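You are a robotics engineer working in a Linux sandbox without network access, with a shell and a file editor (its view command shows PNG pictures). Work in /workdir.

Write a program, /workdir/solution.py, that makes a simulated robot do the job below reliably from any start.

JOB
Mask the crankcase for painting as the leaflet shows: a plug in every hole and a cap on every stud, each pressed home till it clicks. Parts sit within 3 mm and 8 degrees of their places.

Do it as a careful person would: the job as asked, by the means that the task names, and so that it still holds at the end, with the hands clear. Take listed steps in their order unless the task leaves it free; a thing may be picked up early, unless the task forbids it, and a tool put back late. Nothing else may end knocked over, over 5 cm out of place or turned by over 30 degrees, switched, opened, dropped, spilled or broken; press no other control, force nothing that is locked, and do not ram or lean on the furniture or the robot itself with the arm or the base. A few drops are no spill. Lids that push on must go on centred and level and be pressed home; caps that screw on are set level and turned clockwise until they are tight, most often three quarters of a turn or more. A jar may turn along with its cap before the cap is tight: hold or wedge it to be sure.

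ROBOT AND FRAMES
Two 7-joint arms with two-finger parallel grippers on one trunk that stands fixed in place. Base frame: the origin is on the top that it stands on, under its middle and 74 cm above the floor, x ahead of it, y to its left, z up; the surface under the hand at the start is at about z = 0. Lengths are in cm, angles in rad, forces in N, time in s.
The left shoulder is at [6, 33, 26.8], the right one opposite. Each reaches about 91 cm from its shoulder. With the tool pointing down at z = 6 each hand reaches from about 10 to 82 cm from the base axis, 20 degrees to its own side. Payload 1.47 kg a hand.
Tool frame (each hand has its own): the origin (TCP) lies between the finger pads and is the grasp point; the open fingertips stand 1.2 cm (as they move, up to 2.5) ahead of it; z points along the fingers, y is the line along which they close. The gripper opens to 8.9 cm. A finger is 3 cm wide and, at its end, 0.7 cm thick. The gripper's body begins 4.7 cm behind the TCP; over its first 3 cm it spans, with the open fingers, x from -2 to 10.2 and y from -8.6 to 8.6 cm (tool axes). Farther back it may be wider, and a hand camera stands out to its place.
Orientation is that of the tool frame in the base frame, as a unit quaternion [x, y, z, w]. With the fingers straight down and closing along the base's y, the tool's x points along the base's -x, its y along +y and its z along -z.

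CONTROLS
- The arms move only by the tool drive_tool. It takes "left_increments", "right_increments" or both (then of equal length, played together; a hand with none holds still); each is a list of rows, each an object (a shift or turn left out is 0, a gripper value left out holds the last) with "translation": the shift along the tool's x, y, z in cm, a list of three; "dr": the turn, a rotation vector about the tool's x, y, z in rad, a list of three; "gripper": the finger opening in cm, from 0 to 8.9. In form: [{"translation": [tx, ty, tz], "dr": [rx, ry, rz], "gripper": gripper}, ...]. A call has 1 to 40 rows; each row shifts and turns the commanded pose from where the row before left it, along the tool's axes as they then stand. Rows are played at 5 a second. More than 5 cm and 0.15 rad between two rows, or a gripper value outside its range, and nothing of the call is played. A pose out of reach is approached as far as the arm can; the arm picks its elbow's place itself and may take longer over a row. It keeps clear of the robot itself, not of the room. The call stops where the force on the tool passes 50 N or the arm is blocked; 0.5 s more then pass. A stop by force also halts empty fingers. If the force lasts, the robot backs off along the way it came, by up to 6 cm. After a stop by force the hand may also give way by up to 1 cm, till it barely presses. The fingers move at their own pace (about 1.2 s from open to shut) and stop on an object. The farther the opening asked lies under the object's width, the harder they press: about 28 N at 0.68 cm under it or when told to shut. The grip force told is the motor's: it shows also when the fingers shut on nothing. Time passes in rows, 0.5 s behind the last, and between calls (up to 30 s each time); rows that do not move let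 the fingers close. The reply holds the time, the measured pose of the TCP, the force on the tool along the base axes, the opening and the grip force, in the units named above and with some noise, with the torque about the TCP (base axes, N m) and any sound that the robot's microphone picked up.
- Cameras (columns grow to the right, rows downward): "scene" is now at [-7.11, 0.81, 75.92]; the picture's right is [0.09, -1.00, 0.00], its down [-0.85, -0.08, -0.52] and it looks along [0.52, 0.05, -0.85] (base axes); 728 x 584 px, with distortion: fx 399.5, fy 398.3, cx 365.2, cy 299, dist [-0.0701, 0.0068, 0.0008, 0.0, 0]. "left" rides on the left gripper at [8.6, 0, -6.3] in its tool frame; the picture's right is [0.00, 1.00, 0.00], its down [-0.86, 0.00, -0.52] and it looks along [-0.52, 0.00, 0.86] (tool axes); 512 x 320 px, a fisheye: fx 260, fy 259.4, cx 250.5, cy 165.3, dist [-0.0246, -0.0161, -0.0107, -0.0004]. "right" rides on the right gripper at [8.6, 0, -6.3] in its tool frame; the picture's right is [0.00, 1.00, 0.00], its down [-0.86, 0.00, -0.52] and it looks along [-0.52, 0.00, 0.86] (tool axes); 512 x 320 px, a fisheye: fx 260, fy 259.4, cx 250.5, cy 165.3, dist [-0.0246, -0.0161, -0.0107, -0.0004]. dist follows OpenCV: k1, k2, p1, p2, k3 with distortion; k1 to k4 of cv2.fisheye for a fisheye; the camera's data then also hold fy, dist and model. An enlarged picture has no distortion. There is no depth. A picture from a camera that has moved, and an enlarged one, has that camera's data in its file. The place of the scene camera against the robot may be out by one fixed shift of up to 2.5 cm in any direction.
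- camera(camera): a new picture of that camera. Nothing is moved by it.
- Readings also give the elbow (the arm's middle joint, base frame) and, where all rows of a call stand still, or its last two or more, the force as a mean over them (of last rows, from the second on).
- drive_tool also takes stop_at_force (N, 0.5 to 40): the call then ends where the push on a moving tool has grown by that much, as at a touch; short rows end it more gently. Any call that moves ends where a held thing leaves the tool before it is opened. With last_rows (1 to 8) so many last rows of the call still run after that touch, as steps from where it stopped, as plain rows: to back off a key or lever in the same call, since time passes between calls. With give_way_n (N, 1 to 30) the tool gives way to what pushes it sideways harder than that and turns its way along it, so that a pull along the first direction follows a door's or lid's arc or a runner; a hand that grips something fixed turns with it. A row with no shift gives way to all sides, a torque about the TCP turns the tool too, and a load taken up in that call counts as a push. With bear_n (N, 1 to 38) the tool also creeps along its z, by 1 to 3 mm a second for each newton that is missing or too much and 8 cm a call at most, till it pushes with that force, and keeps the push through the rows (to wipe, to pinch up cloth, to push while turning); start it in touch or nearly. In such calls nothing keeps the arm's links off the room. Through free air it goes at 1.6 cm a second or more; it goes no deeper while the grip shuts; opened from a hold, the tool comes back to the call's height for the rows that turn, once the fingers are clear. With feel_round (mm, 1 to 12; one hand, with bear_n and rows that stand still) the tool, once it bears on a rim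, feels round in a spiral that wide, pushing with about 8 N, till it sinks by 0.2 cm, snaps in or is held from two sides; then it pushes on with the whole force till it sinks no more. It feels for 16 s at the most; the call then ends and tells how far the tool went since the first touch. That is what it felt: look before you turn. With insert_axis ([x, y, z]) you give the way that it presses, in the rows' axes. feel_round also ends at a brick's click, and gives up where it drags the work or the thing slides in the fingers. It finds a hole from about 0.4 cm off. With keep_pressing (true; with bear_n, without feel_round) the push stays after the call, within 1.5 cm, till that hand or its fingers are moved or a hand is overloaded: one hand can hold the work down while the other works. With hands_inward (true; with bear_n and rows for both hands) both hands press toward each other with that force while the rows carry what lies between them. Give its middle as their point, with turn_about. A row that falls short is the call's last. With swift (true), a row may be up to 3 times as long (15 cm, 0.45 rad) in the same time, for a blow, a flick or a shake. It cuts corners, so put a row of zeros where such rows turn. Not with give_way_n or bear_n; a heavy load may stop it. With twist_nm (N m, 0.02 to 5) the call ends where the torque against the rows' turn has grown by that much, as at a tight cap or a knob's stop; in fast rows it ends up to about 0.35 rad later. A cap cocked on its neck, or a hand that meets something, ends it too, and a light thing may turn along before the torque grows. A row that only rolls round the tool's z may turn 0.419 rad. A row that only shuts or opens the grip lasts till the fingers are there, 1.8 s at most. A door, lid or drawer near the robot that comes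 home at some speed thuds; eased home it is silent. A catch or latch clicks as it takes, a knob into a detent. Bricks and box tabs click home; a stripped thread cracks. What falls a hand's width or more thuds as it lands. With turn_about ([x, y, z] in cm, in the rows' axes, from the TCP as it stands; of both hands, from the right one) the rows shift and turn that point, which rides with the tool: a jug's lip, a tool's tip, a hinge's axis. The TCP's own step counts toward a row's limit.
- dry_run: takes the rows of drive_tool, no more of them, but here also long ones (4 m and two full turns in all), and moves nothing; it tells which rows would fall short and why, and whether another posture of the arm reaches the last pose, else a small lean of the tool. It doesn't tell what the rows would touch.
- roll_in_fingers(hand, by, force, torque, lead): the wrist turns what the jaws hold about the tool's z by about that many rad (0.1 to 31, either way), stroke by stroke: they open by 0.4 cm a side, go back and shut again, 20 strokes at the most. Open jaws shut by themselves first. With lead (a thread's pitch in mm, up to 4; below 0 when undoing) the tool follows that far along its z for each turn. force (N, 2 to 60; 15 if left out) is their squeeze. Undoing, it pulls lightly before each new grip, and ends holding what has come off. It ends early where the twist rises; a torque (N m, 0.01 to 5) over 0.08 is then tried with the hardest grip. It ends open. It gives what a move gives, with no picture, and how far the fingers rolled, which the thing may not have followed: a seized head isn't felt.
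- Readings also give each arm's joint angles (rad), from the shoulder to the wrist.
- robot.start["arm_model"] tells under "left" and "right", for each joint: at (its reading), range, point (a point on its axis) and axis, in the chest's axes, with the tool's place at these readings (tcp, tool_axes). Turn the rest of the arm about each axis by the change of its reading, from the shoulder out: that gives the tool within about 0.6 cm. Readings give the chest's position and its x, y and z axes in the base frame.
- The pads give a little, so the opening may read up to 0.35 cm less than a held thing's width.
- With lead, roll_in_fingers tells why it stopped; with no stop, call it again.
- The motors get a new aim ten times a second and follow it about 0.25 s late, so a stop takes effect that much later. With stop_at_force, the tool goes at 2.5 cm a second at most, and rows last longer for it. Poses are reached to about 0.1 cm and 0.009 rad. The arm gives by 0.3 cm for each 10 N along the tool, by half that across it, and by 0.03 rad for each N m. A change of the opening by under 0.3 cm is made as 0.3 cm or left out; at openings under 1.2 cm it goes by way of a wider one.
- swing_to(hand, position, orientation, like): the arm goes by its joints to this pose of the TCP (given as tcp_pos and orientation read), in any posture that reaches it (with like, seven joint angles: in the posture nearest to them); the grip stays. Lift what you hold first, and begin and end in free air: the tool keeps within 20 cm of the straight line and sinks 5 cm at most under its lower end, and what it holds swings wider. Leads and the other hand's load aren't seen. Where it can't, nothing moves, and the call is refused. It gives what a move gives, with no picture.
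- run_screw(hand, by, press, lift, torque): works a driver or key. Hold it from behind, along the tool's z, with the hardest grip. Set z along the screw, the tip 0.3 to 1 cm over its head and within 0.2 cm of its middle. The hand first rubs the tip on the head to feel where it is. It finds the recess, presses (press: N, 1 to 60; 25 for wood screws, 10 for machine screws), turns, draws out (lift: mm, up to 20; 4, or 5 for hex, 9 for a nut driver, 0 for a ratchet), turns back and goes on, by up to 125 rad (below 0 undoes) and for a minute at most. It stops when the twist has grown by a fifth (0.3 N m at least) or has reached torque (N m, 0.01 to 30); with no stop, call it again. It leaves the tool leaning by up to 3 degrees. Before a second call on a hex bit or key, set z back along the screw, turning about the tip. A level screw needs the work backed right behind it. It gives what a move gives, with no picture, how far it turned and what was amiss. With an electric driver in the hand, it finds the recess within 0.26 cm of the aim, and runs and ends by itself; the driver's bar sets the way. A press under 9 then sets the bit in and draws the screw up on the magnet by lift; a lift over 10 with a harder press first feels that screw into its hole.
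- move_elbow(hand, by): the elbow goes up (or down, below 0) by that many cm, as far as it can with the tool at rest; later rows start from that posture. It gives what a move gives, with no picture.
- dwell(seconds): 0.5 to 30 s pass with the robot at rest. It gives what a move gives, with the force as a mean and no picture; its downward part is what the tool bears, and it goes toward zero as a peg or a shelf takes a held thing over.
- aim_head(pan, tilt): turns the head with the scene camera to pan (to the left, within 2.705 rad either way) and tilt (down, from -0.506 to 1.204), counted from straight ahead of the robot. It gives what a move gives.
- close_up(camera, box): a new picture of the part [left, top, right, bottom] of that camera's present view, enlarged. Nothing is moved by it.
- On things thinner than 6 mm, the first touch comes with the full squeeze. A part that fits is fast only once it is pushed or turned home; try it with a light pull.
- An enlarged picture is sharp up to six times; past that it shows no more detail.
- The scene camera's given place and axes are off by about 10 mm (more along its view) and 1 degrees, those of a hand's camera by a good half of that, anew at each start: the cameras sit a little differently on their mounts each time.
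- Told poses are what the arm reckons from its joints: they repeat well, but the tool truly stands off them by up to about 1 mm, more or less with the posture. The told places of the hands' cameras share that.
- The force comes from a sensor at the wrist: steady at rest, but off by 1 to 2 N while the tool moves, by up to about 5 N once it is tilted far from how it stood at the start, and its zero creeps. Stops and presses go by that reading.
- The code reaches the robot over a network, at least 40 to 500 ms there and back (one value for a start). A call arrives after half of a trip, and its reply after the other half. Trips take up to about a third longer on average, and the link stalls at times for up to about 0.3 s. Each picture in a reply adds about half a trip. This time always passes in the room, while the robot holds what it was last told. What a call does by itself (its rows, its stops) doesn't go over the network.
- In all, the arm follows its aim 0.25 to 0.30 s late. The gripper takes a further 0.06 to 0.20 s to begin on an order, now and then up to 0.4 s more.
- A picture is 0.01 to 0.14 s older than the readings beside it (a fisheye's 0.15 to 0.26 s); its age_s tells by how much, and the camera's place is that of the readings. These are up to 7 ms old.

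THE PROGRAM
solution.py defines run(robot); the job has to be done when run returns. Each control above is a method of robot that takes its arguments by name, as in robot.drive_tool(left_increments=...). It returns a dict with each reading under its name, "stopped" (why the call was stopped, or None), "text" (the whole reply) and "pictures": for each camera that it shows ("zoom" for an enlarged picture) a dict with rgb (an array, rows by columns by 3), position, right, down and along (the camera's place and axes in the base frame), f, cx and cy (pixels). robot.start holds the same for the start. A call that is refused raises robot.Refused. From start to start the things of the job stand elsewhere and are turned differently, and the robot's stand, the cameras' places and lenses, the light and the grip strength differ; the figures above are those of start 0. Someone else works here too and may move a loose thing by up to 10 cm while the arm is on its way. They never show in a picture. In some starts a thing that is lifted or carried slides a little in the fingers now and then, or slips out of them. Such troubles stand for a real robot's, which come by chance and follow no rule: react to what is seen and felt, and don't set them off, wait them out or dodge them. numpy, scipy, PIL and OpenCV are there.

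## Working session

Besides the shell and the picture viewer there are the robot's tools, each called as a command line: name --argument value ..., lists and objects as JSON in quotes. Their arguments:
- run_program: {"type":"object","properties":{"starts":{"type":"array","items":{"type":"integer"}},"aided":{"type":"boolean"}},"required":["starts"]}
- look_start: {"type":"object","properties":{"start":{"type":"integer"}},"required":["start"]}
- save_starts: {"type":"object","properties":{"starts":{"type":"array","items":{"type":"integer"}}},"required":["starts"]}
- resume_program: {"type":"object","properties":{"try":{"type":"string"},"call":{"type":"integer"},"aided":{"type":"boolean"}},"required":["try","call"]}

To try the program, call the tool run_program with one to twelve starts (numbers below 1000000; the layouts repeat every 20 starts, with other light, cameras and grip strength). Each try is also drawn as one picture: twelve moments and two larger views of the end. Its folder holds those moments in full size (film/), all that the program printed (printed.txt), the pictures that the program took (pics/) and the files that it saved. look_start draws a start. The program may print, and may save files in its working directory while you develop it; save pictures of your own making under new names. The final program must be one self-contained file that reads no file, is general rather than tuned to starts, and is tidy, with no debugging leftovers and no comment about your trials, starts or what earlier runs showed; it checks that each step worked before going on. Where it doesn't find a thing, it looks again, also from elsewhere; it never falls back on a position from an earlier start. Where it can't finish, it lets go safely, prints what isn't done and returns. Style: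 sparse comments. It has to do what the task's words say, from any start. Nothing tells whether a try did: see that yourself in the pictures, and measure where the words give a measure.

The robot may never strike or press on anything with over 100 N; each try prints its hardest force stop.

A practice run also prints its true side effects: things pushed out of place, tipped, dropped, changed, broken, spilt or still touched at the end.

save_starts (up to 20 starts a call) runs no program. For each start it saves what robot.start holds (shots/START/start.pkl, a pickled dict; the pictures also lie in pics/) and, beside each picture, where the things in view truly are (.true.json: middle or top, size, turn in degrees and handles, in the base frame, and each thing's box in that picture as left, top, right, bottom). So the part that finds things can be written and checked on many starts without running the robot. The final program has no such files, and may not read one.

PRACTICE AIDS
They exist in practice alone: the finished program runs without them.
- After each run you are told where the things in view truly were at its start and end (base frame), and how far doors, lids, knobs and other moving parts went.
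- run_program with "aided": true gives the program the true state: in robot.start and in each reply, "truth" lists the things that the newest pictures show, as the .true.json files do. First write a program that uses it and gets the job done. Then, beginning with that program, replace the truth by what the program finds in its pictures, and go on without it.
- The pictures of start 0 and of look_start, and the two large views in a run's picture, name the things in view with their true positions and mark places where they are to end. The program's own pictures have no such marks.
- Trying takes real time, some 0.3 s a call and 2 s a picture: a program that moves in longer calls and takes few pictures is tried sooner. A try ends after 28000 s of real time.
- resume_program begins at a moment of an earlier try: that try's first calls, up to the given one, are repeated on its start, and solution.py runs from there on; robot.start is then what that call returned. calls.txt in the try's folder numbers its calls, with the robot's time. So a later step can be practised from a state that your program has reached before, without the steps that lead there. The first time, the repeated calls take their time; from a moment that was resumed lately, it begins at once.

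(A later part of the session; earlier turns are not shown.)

run_program --starts '[66,67,68,69,70,71,72,73,74,75,76,77]'

```text
start 66: the program ran to its end; ended at 1421 s after 968 calls; force stops 0; side effects: none; picture: runs/029_start66/film.png
truly, at the start (base frame, cm): small plug middle [53.3, 31.5, 1.2], turned 0.0 degrees; small plug middle [43.8, 14.7, 1.9], turned 68.0 degrees; small plug middle [37.8, 33.1, 1.9], turned -130.0 degrees; small plug middle [49.1, 18.6, 1.9], turned -160.0 degrees; small plug middle [41.8, 26.3, 1.9], turned -10.0 degrees; small plug middle [49.9, 9.6, 1.9], turned -10.0 degrees; small plug middle [46.1, 26.3, 1.9], turned -102.0 degrees; small plug middle [36.4, 14.1, 1.9], turned -119.0 degrees; medium plug middle [35.1, 28.5, 2.6], turned 18.0 degrees; medium plug middle [31.7, 36.3, 1.1], turned -176.0 degrees; large plug middle [35.3, -20.7, 2.6], turned -179.0 degrees; large plug middle [40.6, -35.1, 2.6], turned 107.0 degrees; wide plug middle [42.1, -42.8, 1.4], turned 14.0 degrees; stud cap middle [48.7, -19.4, 2.0], turned -178.0 degrees; stud cap middle [49.0, -26.0, 2.0], turned 170.0 degrees; stud cap middle [49.3, -11.1, 2.0], turned -178.0 degrees
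truly, at the end (base frame, cm): small plug middle [45.3, 3.7, 5.2], turned 114.0 degrees; small plug middle [33.7, 10.3, 5.2], turned 76.0 degrees; small plug middle [31.1, -8.5, 5.2], turned -30.0 degrees; small plug middle [34.6, -14.3, 5.2], turned -2.0 degrees; small plug middle [29.9, 3.7, 5.2], turned 61.0 degrees; small plug middle [40.5, -14.3, 5.2], turned -18.0 degrees; small plug middle [44.1, -8.5, 5.2], turned 131.0 degrees; small plug middle [41.4, 10.3, 5.2], turned 41.0 degrees; medium plug middle [33.8, -4.9, 5.3], turned -26.0 degrees; medium plug middle [40.2, -10.3, 5.3], turned 25.0 degrees; large plug middle [39.8, -4.9, 5.3], turned -164.0 degrees; large plug middle [35.4, -10.1, 5.3], turned 137.0 degrees; wide plug middle [37.6, 3.7, 5.3], turned 74.0 degrees; stud cap middle [41.2, 6.2, 6.1], turned -3.0 degrees; stud cap middle [34.0, 1.1, 6.1], turned 171.0 degrees; stud cap middle [34.0, 6.2, 6.1], turned -162.0 degrees
Trying again: the small plug has been moved
Every plug and cap is home.

start 67: the program ran to its end; ended at 1536 s after 1009 calls; force stops 0; side effects: none; picture: runs/029_start67/film.png
truly, at the start (base frame, cm): small plug middle [34.3, 29.4, 1.9], turned 8.0 degrees; small plug middle [43.5, 3.4, 1.9], turned -105.0 degrees; small plug middle [46.8, 24.9, 1.9], turned 79.0 degrees; small plug middle [43.3, 18.5, 1.9], turned 75.0 degrees; small plug middle [26.9, 27.7, 1.9], turned -137.0 degrees; small plug middle [40.1, 14.8, 1.9], turned 27.0 degrees; small plug middle [36.8, 25.7, 1.9], turned 178.0 degrees; small plug middle [46.9, 3.7, 1.9], turned -26.0 degrees; medium plug middle [46.1, 30.3, 2.6], turned -94.0 degrees; medium plug middle [28.7, 36.5, 1.1], turned 23.0 degrees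; large plug middle [36.3, -19.0, 2.6], turned 154.0 degrees; large plug middle [32.0, -32.5, 2.6], turned 65.0 degrees; wide plug middle [47.3, -35.2, 2.6], turned -150.0 degrees; stud cap middle [44.0, -3.5, 2.0], turned 130.0 degrees; stud cap middle [35.4, -42.4, 0.8], turned -87.0 degrees; stud cap middle [38.6, -23.9, 2.0], turned 151.0 degrees
truly, at the end (base frame, cm): small plug middle [24.9, 3.6, 5.2], turned 67.0 degrees; small plug middle [35.5, -14.3, 5.2], turned -38.0 degrees; small plug middle [26.1, -8.6, 5.2], turned -3.0 degrees; small plug middle [28.7, 10.3, 5.2], turned 28.0 degrees; small plug middle [39.1, -8.5, 5.2], turned 79.0 degrees; small plug middle [36.4, 10.3, 5.2], turned 177.0 degrees; small plug middle [40.3, 3.7, 5.2], turned 95.0 degrees; small plug middle [29.6, -14.3, 5.2], turned -25.0 degrees; medium plug middle [28.8, -5.0, 5.3], turned -154.0 degrees; medium plug middle [35.2, -10.3, 5.3], turned 20.0 degrees; large plug middle [34.8, -4.9, 5.3], turned 169.0 degrees; large plug middle [30.4, -10.2, 5.3], turned 110.0 degrees; wide plug middle [32.6, 3.6, 5.3], turned -90.0 degrees; stud cap middle [29.0, 6.2, 6.1], turned 128.0 degrees; stud cap middle [36.2, 1.1, 6.1], turned -42.0 degrees; stud cap middle [29.0, 1.1, 6.1], turned -27.0 degrees
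Every plug and cap is home.

start 68: the program ran to its end; ended at 1496 s after 850 calls; force stops 0; side effects: none; picture: runs/029_start68/film.png
truly, at the start (base frame, cm): small plug middle [53.4, 17.1, 1.2], turned -7.0 degrees; small plug middle [36.9, 4.4, 1.9], turned 132.0 degrees; small plug middle [47.9, 19.6, 1.9], turned 17.0 degrees; small plug middle [37.0, 8.5, 2.6], turned -90.0 degrees; small plug middle [37.0, 12.6, 2.6], turned -180.0 degrees; small plug middle [43.3, 4.8, 1.9], turned -2.0 degrees; small plug middle [33.9, 23.7, 1.9], turned -25.0 degrees; small plug middle [48.7, 0.8, 1.9], turned -6.0 degrees; medium plug middle [49.8, 10.3, 2.6], turned -55.0 degrees; medium plug middle [38.0, 22.8, 2.6], turned -146.0 degrees; large plug middle [31.0, -29.1, 2.6], turned 140.0 degrees; large plug middle [40.9, -37.7, 2.6], turned 163.0 degrees; wide plug middle [31.3, -42.8, 2.6], turned -82.0 degrees; stud cap middle [50.4, -29.2, 1.9], turned 32.0 degrees; stud cap middle [35.9, -50.6, 0.7], turned -88.0 degrees; stud cap middle [51.9, 1.1, 1.9], turned -2.0 degrees
truly, at the end (base frame, cm): small plug middle [29.9, -6.4, 5.2], turned -128.0 degrees; small plug middle [41.4, 0.3, 5.2], turned 179.0 degrees; small plug middle [31.1, -18.6, 5.2], turned 158.0 degrees; small plug middle [45.3, -6.3, 5.2], turned -101.0 degrees; small plug middle [44.1, -18.5, 5.2], turned 142.0 degrees; small plug middle [40.6, -24.3, 5.2], turned -67.0 degrees; small plug middle [34.7, -24.4, 5.2], turned -159.0 degrees; small plug middle [33.7, 0.3, 5.2], turned 26.0 degrees; medium plug middle [40.2, -20.4, 5.3], turned -84.0 degrees; medium plug middle [33.8, -15.0, 5.3], turned 169.0 degrees; large plug middle [35.4,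 -20.2, 5.3], turned 156.0 degrees; large plug middle [39.8, -15.0, 5.3], turned -167.0 degrees; wide plug middle [37.6, -6.4, 5.3], turned -22.0 degrees; stud cap middle [41.2, -3.8, 6.1], turned 86.0 degrees; stud cap middle [41.2, -8.9, 6.1], turned 133.0 degrees; stud cap middle [34.0, -3.9, 6.1], turned 110.0 degrees
Every plug and cap is home.

start 69: the program ran to its end; ended at 1666 s after 967 calls; force stops 0; side effects: none; picture: runs/029_start69/film.png
truly, at the start (base frame, cm): small plug middle [28.9, 21.1, 1.9], turned 80.0 degrees; small plug middle [43.4, 7.4, 1.9], turned -21.0 degrees; small plug middle [44.9, 12.4, 1.9], turned -117.0 degrees; small plug middle [44.5, 3.6, 1.9], turned -2.0 degrees; small plug middle [31.0, 16.2, 1.9], turned 52.0 degrees; small plug middle [46.7, 8.6, 1.9], turned -138.0 degrees; small plug middle [35.7, 20.5, 1.9], turned -88.0 degrees; small plug middle [26.4, 4.7, 1.9], turned 79.0 degrees; medium plug middle [46.3, 18.2, 2.6], turned -25.0 degrees; medium plug middle [36.4, 15.8, 2.6], turned 94.0 degrees; large plug middle [44.0, -33.2, 2.6], turned -52.0 degrees; large plug middle [30.9, -41.9, 2.6], turned 89.0 degrees; wide plug middle [29.2, -50.0, 1.5], turned -180.0 degrees; stud cap middle [46.1, -14.7, 2.0], turned 116.0 degrees; stud cap middle [35.7, -49.3, 0.8], turned -12.0 degrees; stud cap middle [31.6, -28.7, 2.0], turned 129.0 degrees
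truly, at the end (base frame, cm): small plug middle [26.1, -18.6, 5.2], turned -27.0 degrees; small plug middle [28.8, 0.3, 5.2], turned 47.0 degrees; small plug middle [29.7, -24.4, 5.2], turned -4.0 degrees; small plug middle [35.6, -24.4, 5.2], turned -57.0 degrees; small plug middle [40.3, -6.4, 5.2], turned 49.0 degrees; small plug middle [24.9, -6.4, 5.2], turned 83.0 degrees; small plug middle [39.1, -18.6, 5.2], turned 99.0 degrees; small plug middle [36.5, 0.3, 5.2], turned 158.0 degrees; medium plug middle [35.2, -20.4, 5.3], turned -69.0 degrees; medium plug middle [28.8, -15.0, 5.3], turned 49.0 degrees; large plug middle [30.4, -20.2, 5.3], turned -37.0 degrees; large plug middle [34.8, -15.0, 5.3], turned 149.0 degrees; wide plug middle [32.6, -6.4, 5.3], turned -86.0 degrees; stud cap middle [36.2, -3.9, 6.1], turned 123.0 degrees; stud cap middle [36.2, -8.9, 6.1], turned -62.0 degrees; stud cap middle [29.0, -3.9, 6.1], turned 137.0 degrees
Trying again: the small plug has been moved
Every plug and cap is home.

start 70: the program ran to its end; ended at 1773 s after 967 calls; force stops 0; side effects: none; picture: runs/029_start70/film.png
truly, at the start (base frame, cm): small plug middle [36.9, 36.2, 0.7], turned 95.0 degrees; small plug middle [28.5, 14.3, 1.9], turned 32.0 degrees; small plug middle [29.1, 31.2, 1.9], turned -46.0 degrees; small plug middle [32.0, 18.5, 2.6], turned -90.0 degrees; small plug middle [50.0, 31.5, 0.7], turned -45.0 degrees; small plug middle [43.5, 12.5, 1.9], turned -108.0 degrees; small plug middle [39.4, 28.9, 1.9], turned -76.0 degrees; small plug middle [35.0, 14.5, 1.9], turned 126.0 degrees; medium plug middle [33.2, 27.2, 2.6], turned 93.0 degrees; medium plug middle [45.0, 24.1, 2.6], turned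 147.0 degrees; large plug middle [45.6, 1.0, 2.6], turned 103.0 degrees; large plug middle [34.0, -42.6, 1.4], turned -111.0 degrees; wide plug middle [26.4, -36.7, 2.6], turned -110.0 degrees; stud cap middle [26.6, -20.6, 2.0], turned -15.0 degrees; stud cap middle [36.2, -30.9, 2.0], turned -168.0 degrees; stud cap middle [43.8, 7.3, 2.0], turned 159.0 degrees
truly, at the end (base frame, cm): small plug middle [26.1, -8.6, 5.2], turned 154.0 degrees; small plug middle [35.5, -14.3, 5.2], turned -70.0 degrees; small plug middle [24.9, 3.6, 5.2], turned 14.0 degrees; small plug middle [36.4, 10.3, 5.2], turned -112.0 degrees; small plug middle [40.3, 3.6, 5.2], turned -43.0 degrees; small plug middle [28.7, 10.3, 5.2], turned 93.0 degrees; small plug middle [39.1, -8.6, 5.2], turned -56.0 degrees; small plug middle [29.6, -14.4, 5.2], turned -4.0 degrees; medium plug middle [35.2, -10.4, 5.3], turned 34.0 degrees; medium plug middle [28.8, -5.0, 5.3], turned 101.0 degrees; large plug middle [34.8, -5.0, 5.3], turned 102.0 degrees; large plug middle [30.4, -10.2, 5.3], turned -51.0 degrees; wide plug middle [32.6, 3.6, 5.3], turned -50.0 degrees; stud cap middle [36.2, 6.2, 6.1], turned -37.0 degrees; stud cap middle [36.2, 1.1, 6.1], turned -59.0 degrees; stud cap middle [28.9, 6.2, 6.1], turned 159.0 degrees
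Every plug and cap is home.

start 71: the program ran to its end; ended at 1907 s after 1055 calls; force stops 0; side effects: none; picture: runs/029_start71/film.png
truly, at the start (base frame, cm): small plug middle [29.0, 29.1, 1.9], turned -179.0 degrees; small plug middle [26.6, 15.2, 1.9], turned 153.0 degrees; small plug middle [44.9, 21.6, 1.9], turned 147.0 degrees; small plug middle [30.7, 14.0, 1.9], turned -134.0 degrees; small plug middle [40.0, 26.7, 1.9], turned -170.0 degrees; small plug middle [36.0, 18.5, 2.6], turned -90.0 degrees; small plug middle [46.1, 32.8, 1.9], turned -160.0 degrees; small plug middle [46.8, 18.0, 1.9], turned -97.0 degrees; medium plug middle [41.0, 33.4, 2.6], turned -72.0 degrees; medium plug middle [33.3, 30.1, 2.6], turned 12.0 degrees; large plug middle [45.0, -4.4, 2.6], turned 66.0 degrees; large plug middle [34.4, -40.3, 1.4], turned 63.0 degrees; wide plug middle [42.3, -37.7, 2.6], turned -57.0 degrees; stud cap middle [41.9, -20.4, 2.0], turned -72.0 degrees; stud cap middle [30.6, -25.0, 2.0], turned -32.0 degrees; stud cap middle [45.1, 1.4, 2.0], turned 51.0 degrees
truly, at the end (base frame, cm): small plug middle [39.1, -8.6, 5.2], turned -97.0 degrees; small plug middle [36.4, 10.3, 5.2], turned 133.0 degrees; small plug middle [28.7, 10.3, 5.2], turned 26.0 degrees; small plug middle [35.5, -14.4, 5.2], turned -93.0 degrees; small plug middle [24.9, 3.6, 5.2], turned 85.0 degrees; small plug middle [40.3, 3.6, 5.2], turned -117.0 degrees; small plug middle [26.1, -8.6, 5.2], turned -4.0 degrees; small plug middle [29.6, -14.4, 5.2], turned -6.0 degrees; medium plug middle [35.2, -10.4, 5.3], turned -132.0 degrees; medium plug middle [28.8, -5.0, 5.3], turned -48.0 degrees; large plug middle [34.8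, -5.0, 5.3], turned 65.0 degrees; large plug middle [30.4, -10.2, 5.3], turned 107.0 degrees; wide plug middle [32.6, 3.6, 5.3], turned 3.0 degrees; stud cap middle [36.2, 1.1, 6.1], turned -46.0 degrees; stud cap middle [29.0, 6.1, 6.1], turned 172.0 degrees; stud cap middle [36.2, 6.1, 6.1], turned -53.0 degrees
Trying again: stopped (right hand): the held thing left the tool; the commanded pose is now the measured one
Every plug and cap is home.

start 72: the program ran to its end; ended at 1364 s after 971 calls; force stops 0; side effects: none; picture: runs/029_start72/film.png
truly, at the start (base frame, cm): small plug middle [28.4, 30.8, 1.9], turned 33.0 degrees; small plug middle [31.8, 19.7, 1.9], turned 43.0 degrees; small plug middle [32.0, 27.5, 2.6], turned -90.0 degrees; small plug middle [36.1, 19.2, 1.9], turned -19.0 degrees; small plug middle [30.7, 40.1, 1.3], turned 118.0 degrees; small plug middle [44.0, 18.9, 1.9], turned -106.0 degrees; small plug middle [46.6, 26.1, 1.9], turned 86.0 degrees; small plug middle [43.1, 22.9, 1.9], turned -99.0 degrees; medium plug middle [44.3, 33.6, 2.6], turned 115.0 degrees; medium plug middle [34.1, 35.5, 2.6], turned 109.0 degrees; large plug middle [31.4, -15.7, 2.6], turned 5.0 degrees; large plug middle [28.4, -35.7, 1.4], turned 128.0 degrees; wide plug middle [37.0, -23.4, 2.6], turned 71.0 degrees; stud cap middle [43.2, -18.7, 2.0], turned -145.0 degrees; stud cap middle [26.3, -24.0, 2.0], turned -127.0 degrees; stud cap middle [45.9, 11.4, 2.0], turned -92.0 degrees
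truly, at the end (base frame, cm): small plug middle [39.1, -3.6, 5.2], turned -93.0 degrees; small plug middle [35.5, -9.4, 5.2], turned -42.0 degrees; small plug middle [40.3, 8.6, 5.2], turned -125.0 degrees; small plug middle [29.6, -9.4, 5.2], turned -51.0 degrees; small plug middle [26.1, -3.6, 5.2], turned -108.0 degrees; small plug middle [28.7, 15.3, 5.2], turned 10.0 degrees; small plug middle [36.4, 15.3, 5.2], turned 73.0 degrees; small plug middle [24.9, 8.6, 5.2], turned 61.0 degrees; medium plug middle [28.8, 0.0, 5.3], turned 55.0 degrees; medium plug middle [35.2, -5.4, 5.3], turned 49.0 degrees; large plug middle [34.8, 0.0, 5.3], turned 19.0 degrees; large plug middle [30.4, -5.2, 5.3], turned -172.0 degrees; wide plug middle [32.6, 8.6, 5.3], turned 116.0 degrees; stud cap middle [29.0, 11.1, 6.1], turned 94.0 degrees; stud cap middle [36.2, 11.1, 6.1], turned -43.0 degrees; stud cap middle [29.0, 6.1, 6.1], turned 26.0 degrees
Trying again: the small plug has been moved
Every plug and cap is home.

start 73: the program ran to its end; ended at 1432 s after 989 calls; force stops 0; side effects: none; picture: runs/029_start73/film.png
truly, at the start (base frame, cm): small plug middle [48.4, 25.4, 1.9], turned -133.0 degrees; small plug middle [36.5, 8.9, 1.9], turned -81.0 degrees; small plug middle [48.4, 20.6, 1.9], turned 180.0 degrees; small plug middle [40.5, 9.9, 1.9], turned 24.0 degrees; small plug middle [32.8, 21.1, 1.9], turned 90.0 degrees; small plug middle [50.4, -6.1, 1.9], turned -126.0 degrees; small plug middle [56.2, 28.3, 0.7], turned 171.0 degrees; small plug middle [49.8, 10.4, 1.9], turned -101.0 degrees; medium plug middle [40.7, 21.7, 2.6], turned 116.0 degrees; medium plug middle [31.5, 28.0, 2.6], turned 130.0 degrees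; large plug middle [33.5, -27.5, 2.6], turned -90.0 degrees; large plug middle [30.9, -38.9, 2.6], turned 163.0 degrees; wide plug middle [39.3, -38.1, 2.6], turned -137.0 degrees; stud cap middle [44.8, -26.0, 2.0], turned -27.0 degrees; stud cap middle [49.2, -33.8, 2.0], turned -119.0 degrees; stud cap middle [35.7, -22.8, 2.0], turned 178.0 degrees
truly, at the end (base frame, cm): small plug middle [44.1, -13.6, 5.2], turned 104.0 degrees; small plug middle [33.7, 5.3, 5.2], turned 132.0 degrees; small plug middle [29.9, -1.4, 5.2], turned 87.0 degrees; small plug middle [34.6, -19.4, 5.2], turned -49.0 degrees; small plug middle [45.3, -1.4, 5.2], turned 93.0 degrees; small plug middle [41.4, 5.3, 5.2], turned 154.0 degrees; small plug middle [31.1, -13.6, 5.2], turned -116.0 degrees; small plug middle [40.5, -19.4, 5.2], turned -66.0 degrees; medium plug middle [33.8, -10.0, 5.3], turned 70.0 degrees; medium plug middle [40.2, -15.4, 5.3], turned 70.0 degrees; large plug middle [39.8, -10.0, 5.3], turned -60.0 degrees; large plug middle [35.4, -15.2, 5.3], turned -166.0 degrees; wide plug middle [37.6, -1.4, 5.3], turned -77.0 degrees; stud cap middle [34.0, 1.1, 6.1], turned 82.0 degrees; stud cap middle [34.0, -3.9, 6.1], turned 148.0 degrees; stud cap middle [41.2, 1.1, 6.1], turned 97.0 degrees
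Every plug and cap is home.

start 74: the program ran to its end; ended at 1371 s after 990 calls; force stops 0; side effects: none; picture: runs/029_start74/film.png
truly, at the start (base frame, cm): small plug middle [51.8, 26.7, 1.9], turned 47.0 degrees; small plug middle [50.4, 14.9, 1.9], turned -175.0 degrees; small plug middle [47.0, 25.6, 1.9], turned -119.0 degrees; small plug middle [48.5, -0.6, 1.9], turned -120.0 degrees; small plug middle [33.1, 22.1, 1.9], turned 134.0 degrees; small plug middle [51.3, 4.5, 1.9], turned -116.0 degrees; small plug middle [39.9, 27.9, 1.9], turned -74.0 degrees; small plug middle [47.4, 9.6, 1.9], turned -118.0 degrees; medium plug middle [38.9, 20.8, 2.6], turned 56.0 degrees; medium plug middle [46.7, 32.4, 1.1], turned 173.0 degrees; large plug middle [44.4, -25.6, 2.6], turned 1.0 degrees; large plug middle [49.3, -36.5, 2.6], turned -112.0 degrees; wide plug middle [36.1, -39.1, 2.6], turned -67.0 degrees; stud cap middle [51.1, -13.9, 2.0], turned 44.0 degrees; stud cap middle [38.9, -48.1, 0.8], turned 155.0 degrees; stud cap middle [48.4, -6.3, 2.0], turned -101.0 degrees
truly, at the end (base frame, cm): small plug middle [29.8, -1.4, 5.2], turned 91.0 degrees; small plug middle [34.6, -19.4, 5.2], turned -28.0 degrees; small plug middle [44.0, -13.6, 5.2], turned 79.0 degrees; small plug middle [41.4, 5.3, 5.2], turned 155.0 degrees; small plug middle [45.2, -1.4, 5.2], turned 116.0 degrees; small plug middle [33.7, 5.3, 5.2], turned 139.0 degrees; small plug middle [31.0, -13.6, 5.2], turned -27.0 degrees; small plug middle [40.5, -19.4, 5.2], turned -70.0 degrees; medium plug middle [33.7, -10.0, 5.3], turned 11.0 degrees; medium plug middle [40.2, -15.4, 5.3], turned 55.0 degrees; large plug middle [39.7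, -10.0, 5.3], turned 31.0 degrees; large plug middle [35.4, -15.2, 5.3], turned -82.0 degrees; wide plug middle [37.5, -1.4, 5.3], turned -7.0 degrees; stud cap middle [33.9, 1.1, 6.1], turned 118.0 degrees; stud cap middle [41.1, -3.9, 6.1], turned -48.0 degrees; stud cap middle [41.1, 1.2, 6.1], turned 81.0 degrees
Trying again: it is not where it seemed to be
Every plug and cap is home.

start 75: the program ran to its end; ended at 1463 s after 1015 calls; force stops 0; side effects: none; picture: runs/029_start75/film.png
truly, at the start (base frame, cm): small plug middle [28.0, 22.5, 2.6], turned -90.0 degrees; small plug middle [28.0, 18.5, 2.6], turned -90.0 degrees; small plug middle [38.3, 33.9, 1.9], turned -105.0 degrees; small plug middle [45.3, 9.2, 1.9], turned -68.0 degrees; small plug middle [39.4, 26.7, 1.9], turned -123.0 degrees; small plug middle [45.7, 4.9, 1.9], turned -16.0 degrees; small plug middle [52.3, 21.6, 0.7], turned -29.0 degrees; small plug middle [38.5, 14.8, 1.9], turned 33.0 degrees; medium plug middle [47.1, 32.0, 2.6], turned 13.0 degrees; medium plug middle [33.1, 32.6, 2.6], turned -36.0 degrees; large plug middle [39.6, -20.8, 2.6], turned -111.0 degrees; large plug middle [30.6, -35.8, 2.6], turned 34.0 degrees; wide plug middle [42.6, -37.3, 2.6], turned -177.0 degrees; stud cap middle [26.4, -18.3, 1.9], turned -121.0 degrees; stud cap middle [27.6, -27.8, 1.9], turned -121.0 degrees; stud cap middle [44.9, -11.9, 1.9], turned -106.0 degrees
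truly, at the end (base frame, cm): small plug middle [24.8, 3.6, 5.2], turned -143.0 degrees; small plug middle [40.2, 3.6, 5.2], turned -100.0 degrees; small plug middle [26.1, -8.6, 5.2], turned -63.0 degrees; small plug middle [29.6, -14.4, 5.2], turned -27.0 degrees; small plug middle [39.1, -8.6, 5.2], turned -34.0 degrees; small plug middle [35.5, -14.4, 5.2], turned -20.0 degrees; small plug middle [28.7, 10.3, 5.2], turned -62.0 degrees; small plug middle [36.4, 10.3, 5.2], turned 177.0 degrees; medium plug middle [28.8, -5.0, 5.3], turned -46.0 degrees; medium plug middle [35.2, -10.4, 5.3], turned -95.0 degrees; large plug middle [34.8, -5.0, 5.3], turned -72.0 degrees; large plug middle [30.4, -10.2, 5.3], turned 64.0 degrees; wide plug middle [32.5, 3.6, 5.3], turned -113.0 degrees; stud cap middle [28.9, 1.1, 6.1], turned 0.0 degrees; stud cap middle [36.1, 6.2, 6.1], turned -12.0 degrees; stud cap middle [28.9, 6.1, 6.1], turned 106.0 degrees
Trying again: stopped (right hand): the held thing left the tool; the commanded pose is now the measured one
Trying again: stopped (right hand): the held thing left the tool; the commanded pose is now the measured one
Every plug and cap is home.

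start 76: the program ran to its end; ended at 1358 s after 921 calls; force stops 0; side effects: none; picture: runs/029_start76/film.png
truly, at the start (base frame, cm): small plug middle [35.1, 36.0, 0.7], turned 92.0 degrees; small plug middle [44.1, -7.0, 1.9], turned -95.0 degrees; small plug middle [36.4, 26.5, 1.9], turned 12.0 degrees; small plug middle [43.5, 17.4, 1.9], turned -143.0 degrees; small plug middle [40.8, 29.9, 1.9], turned 66.0 degrees; small plug middle [46.7, 8.1, 1.9], turned 26.0 degrees; small plug middle [44.8, 25.0, 1.9], turned 19.0 degrees; small plug middle [39.5, 14.3, 1.9], turned -97.0 degrees; medium plug middle [29.4, 31.3, 2.6], turned -124.0 degrees; medium plug middle [44.5, 29.0, 2.6], turned 55.0 degrees; large plug middle [28.5, -22.5, 2.6], turned -90.0 degrees; large plug middle [36.8, -41.2, 1.4], turned -18.0 degrees; wide plug middle [29.4, -39.1, 2.2], turned 67.0 degrees; stud cap middle [46.6, 1.7, 2.0], turned -110.0 degrees; stud cap middle [42.5, -40.9, 0.8], turned -77.0 degrees; stud cap middle [33.0, -19.9, 2.0], turned 22.0 degrees
truly, at the end (base frame, cm): small plug middle [26.1, -8.6, 5.2], turned -116.0 degrees; small plug middle [28.7, 10.3, 5.2], turned 81.0 degrees; small plug middle [24.9, 3.6, 5.2], turned 42.0 degrees; small plug middle [35.5, -14.4, 5.2], turned -38.0 degrees; small plug middle [39.1, -8.6, 5.2], turned -92.0 degrees; small plug middle [29.6, -14.4, 5.2], turned -30.0 degrees; small plug middle [40.3, 3.6, 5.2], turned 93.0 degrees; small plug middle [36.4, 10.3, 5.2], turned 31.0 degrees; medium plug middle [35.2, -10.4, 5.3], turned 175.0 degrees; medium plug middle [28.8, -5.0, 5.3], turned -5.0 degrees; large plug middle [30.4, -10.2, 5.3], turned -45.0 degrees; large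 plug middle [34.8, -5.0, 5.3], turned 42.0 degrees; wide plug middle [32.6, 3.6, 5.3], turned -180.0 degrees; stud cap middle [29.0, 6.2, 6.1], turned 96.0 degrees; stud cap middle [36.2, 1.1, 6.1], turned -47.0 degrees; stud cap middle [29.0, 1.1, 6.1], turned 125.0 degrees
Trying again: stopped (right hand): the held thing left the tool; the commanded pose is now the measured one
Every plug and cap is home.

start 77: the program ran to its end; ended at 1435 s after 979 calls; force stops 0; side effects: none; picture: runs/029_start77/film.png
truly, at the start (base frame, cm): small plug middle [39.2, 26.0, 1.9], turned -73.0 degrees; small plug middle [38.1, 15.2, 1.9], turned -153.0 degrees; small plug middle [28.3, 27.3, 1.9], turned -112.0 degrees; small plug middle [46.7, -7.1, 1.9], turned -111.0 degrees; small plug middle [28.6, 32.5, 1.9], turned 66.0 degrees; small plug middle [46.1, 1.7, 1.9], turned -42.0 degrees; small plug middle [32.6, 32.6, 1.9], turned -115.0 degrees; small plug middle [45.8, 15.3, 1.9], turned -69.0 degrees; medium plug middle [50.1, 24.4, 1.1], turned 68.0 degrees; medium plug middle [39.3, 33.2, 2.6], turned 79.0 degrees; large plug middle [41.2, -21.6, 2.6], turned 121.0 degrees; large plug middle [33.3, -33.9, 2.6], turned -122.0 degrees; wide plug middle [44.3, -39.7, 2.0], turned -172.0 degrees; stud cap middle [46.0, -14.7, 2.0], turned -119.0 degrees; stud cap middle [39.6, -34.5, 2.0], turned -129.0 degrees; stud cap middle [46.5, -23.3, 2.0], turned -177.0 degrees
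truly, at the end (base frame, cm): small plug middle [29.6, -14.4, 5.2], turned -6.0 degrees; small plug middle [35.5, -14.4, 5.2], turned -27.0 degrees; small plug middle [39.1, -8.6, 5.2], turned -36.0 degrees; small plug middle [36.4, 10.3, 5.2], turned 75.0 degrees; small plug middle [24.9, 3.6, 5.2], turned -86.0 degrees; small plug middle [28.7, 10.3, 5.2], turned 115.0 degrees; small plug middle [26.1, -8.6, 5.2], turned -64.0 degrees; small plug middle [40.3, 3.6, 5.2], turned 95.0 degrees; medium plug middle [35.2, -10.4, 5.3], turned -86.0 degrees; medium plug middle [28.8, -5.0, 5.3], turned 19.0 degrees; large plug middle [30.4, -10.2, 5.3], turned 136.0 degrees; large plug middle [34.8, -5.0, 5.3], turned -77.0 degrees; wide plug middle [32.6, 3.6, 5.3], turned -81.0 degrees; stud cap middle [29.0, 6.1, 6.1], turned 157.0 degrees; stud cap middle [36.2, 1.1, 6.1], turned 23.0 degrees; stud cap middle [29.0, 1.1, 6.1], turned 133.0 degrees
Every plug and cap is home.
```

```bash
cd /workdir/w; cat sum.sh; cat fin.py; ./sum.sh 029 | cut -c1-260; grep -h MOUTH ../runs/029_*/log.txt | awk '{print $7}' | sort -n | tr '\n' ' '; python3 fin.py 029
```

```text
#!/bin/bash
for d in /workdir/runs/$1_start*; do echo "$(basename $d) snaps $(grep -c 'heard: snap' $d/log.txt) pops $(grep -c "pop'" $d/log.txt) press $(grep -c PRESSED $d/log.txt) feel $(grep -c feel_round $d/log.txt) rough $(grep -c 'plan ROUGH' $d/log.txt) slide $(grep -c 'slide plan' $d/log.txt) missing $(grep -c MISSING $d/log.txt)"; grep "fill_one TROUBLE" $d/log.txt | cut -c1-110; done
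import sys,glob,os
from show import *
ims=[]
for d in sorted(glob.glob(f'/workdir/runs/{sys.argv[1]}_start*')):
    r=os.path.basename(d); F=files(r); f=F[sorted(F)[-2]]; im=cv2.imread(f); h,w=im.shape[:2]
    im=im[int(h*.2):int(h*.8),int(w*.1):int(w*.7)+0].copy() if len(sys.argv)<3 else im
    cv2.putText(im,r,(5,22),0,.7,(255,0,255),2); ims.append(im)
sheet(ims,4,420)
029_start66 snaps 17 pops 0 press 0 feel 1 rough 1 slide 1 missing 0
[402 297] fill_one TROUBLE the small plug has been moved
029_start67 snaps 17 pops 0 press 0 feel 2 rough 1 slide 1 missing 0
029_start68 snaps 17 pops 0 press 0 feel 0 rough 0 slide 0 missing 0
029_start69 snaps 17 pops 0 press 0 feel 0 rough 1 slide 1 missing 0
[436 357] fill_one TROUBLE the small plug has been moved
029_start70 snaps 17 pops 0 press 0 feel 0 rough 0 slide 0 missing 0
029_start71 snaps 17 pops 0 press 0 feel 0 rough 1 slide 1 missing 0
[848 633] fill_one TROUBLE stopped (right hand): the held thing left the tool; the commanded pose is now the m
029_start72 snaps 17 pops 0 press 0 feel 0 rough 2 slide 2 missing 0
[128 111] fill_one TROUBLE the small plug has been moved
029_start73 snaps 17 pops 0 press 1 feel 0 rough 0 slide 0 missing 0
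029_start74 snaps 17 pops 0 press 0 feel 3 rough 0 slide 0 missing 0
[657 435] fill_one TROUBLE it is not where it seemed to be
029_start75 snaps 17 pops 0 press 0 feel 0 rough 1 slide 1 missing 0
[366 275] fill_one TROUBLE stopped (right hand): the held thing left the tool; the commanded pose is now the m
[876 585] fill_one TROUBLE stopped (right hand): the held thing left the tool; the commanded pose is now the m
029_start76 snaps 17 pops 0 press 0 feel 0 rough 0 slide 0 missing 0
[380 290] fill_one TROUBLE stopped (right hand): the held thing left the tool; the commanded pose is now the m
029_start77 snaps 17 pops 0 press 0 feel 1 rough 0 slide 0 missing 0
0.14 0.21 0.22 0.31 0.32 0.32 0.32 0.32 0.32 0.32 0.32 0.33 0.34 0.34 0.35 0.36 0.36 0.37 0.38 0.38 0.38 0.38 0.38 0.39 0.40 0.41 0.41 0.41 0.41 0.41 0.42 0.42 0.43 0.43 0.43 0.43 0.44 0.44 0.45 0.45 0.47 0.85 0.86 0.87 0.88 0.88 0.90 0.91 0.91 0.92 0.92 0.93 0.93 0.93 0.93 0.93 0.93 0.93 0.94 0.94 0.94 0.94 0.94 0.94 0.94 0.94 0.94 0.94 0.94 0.94 0.94 0.95 0.95 0.95 0.95 0.96 
```

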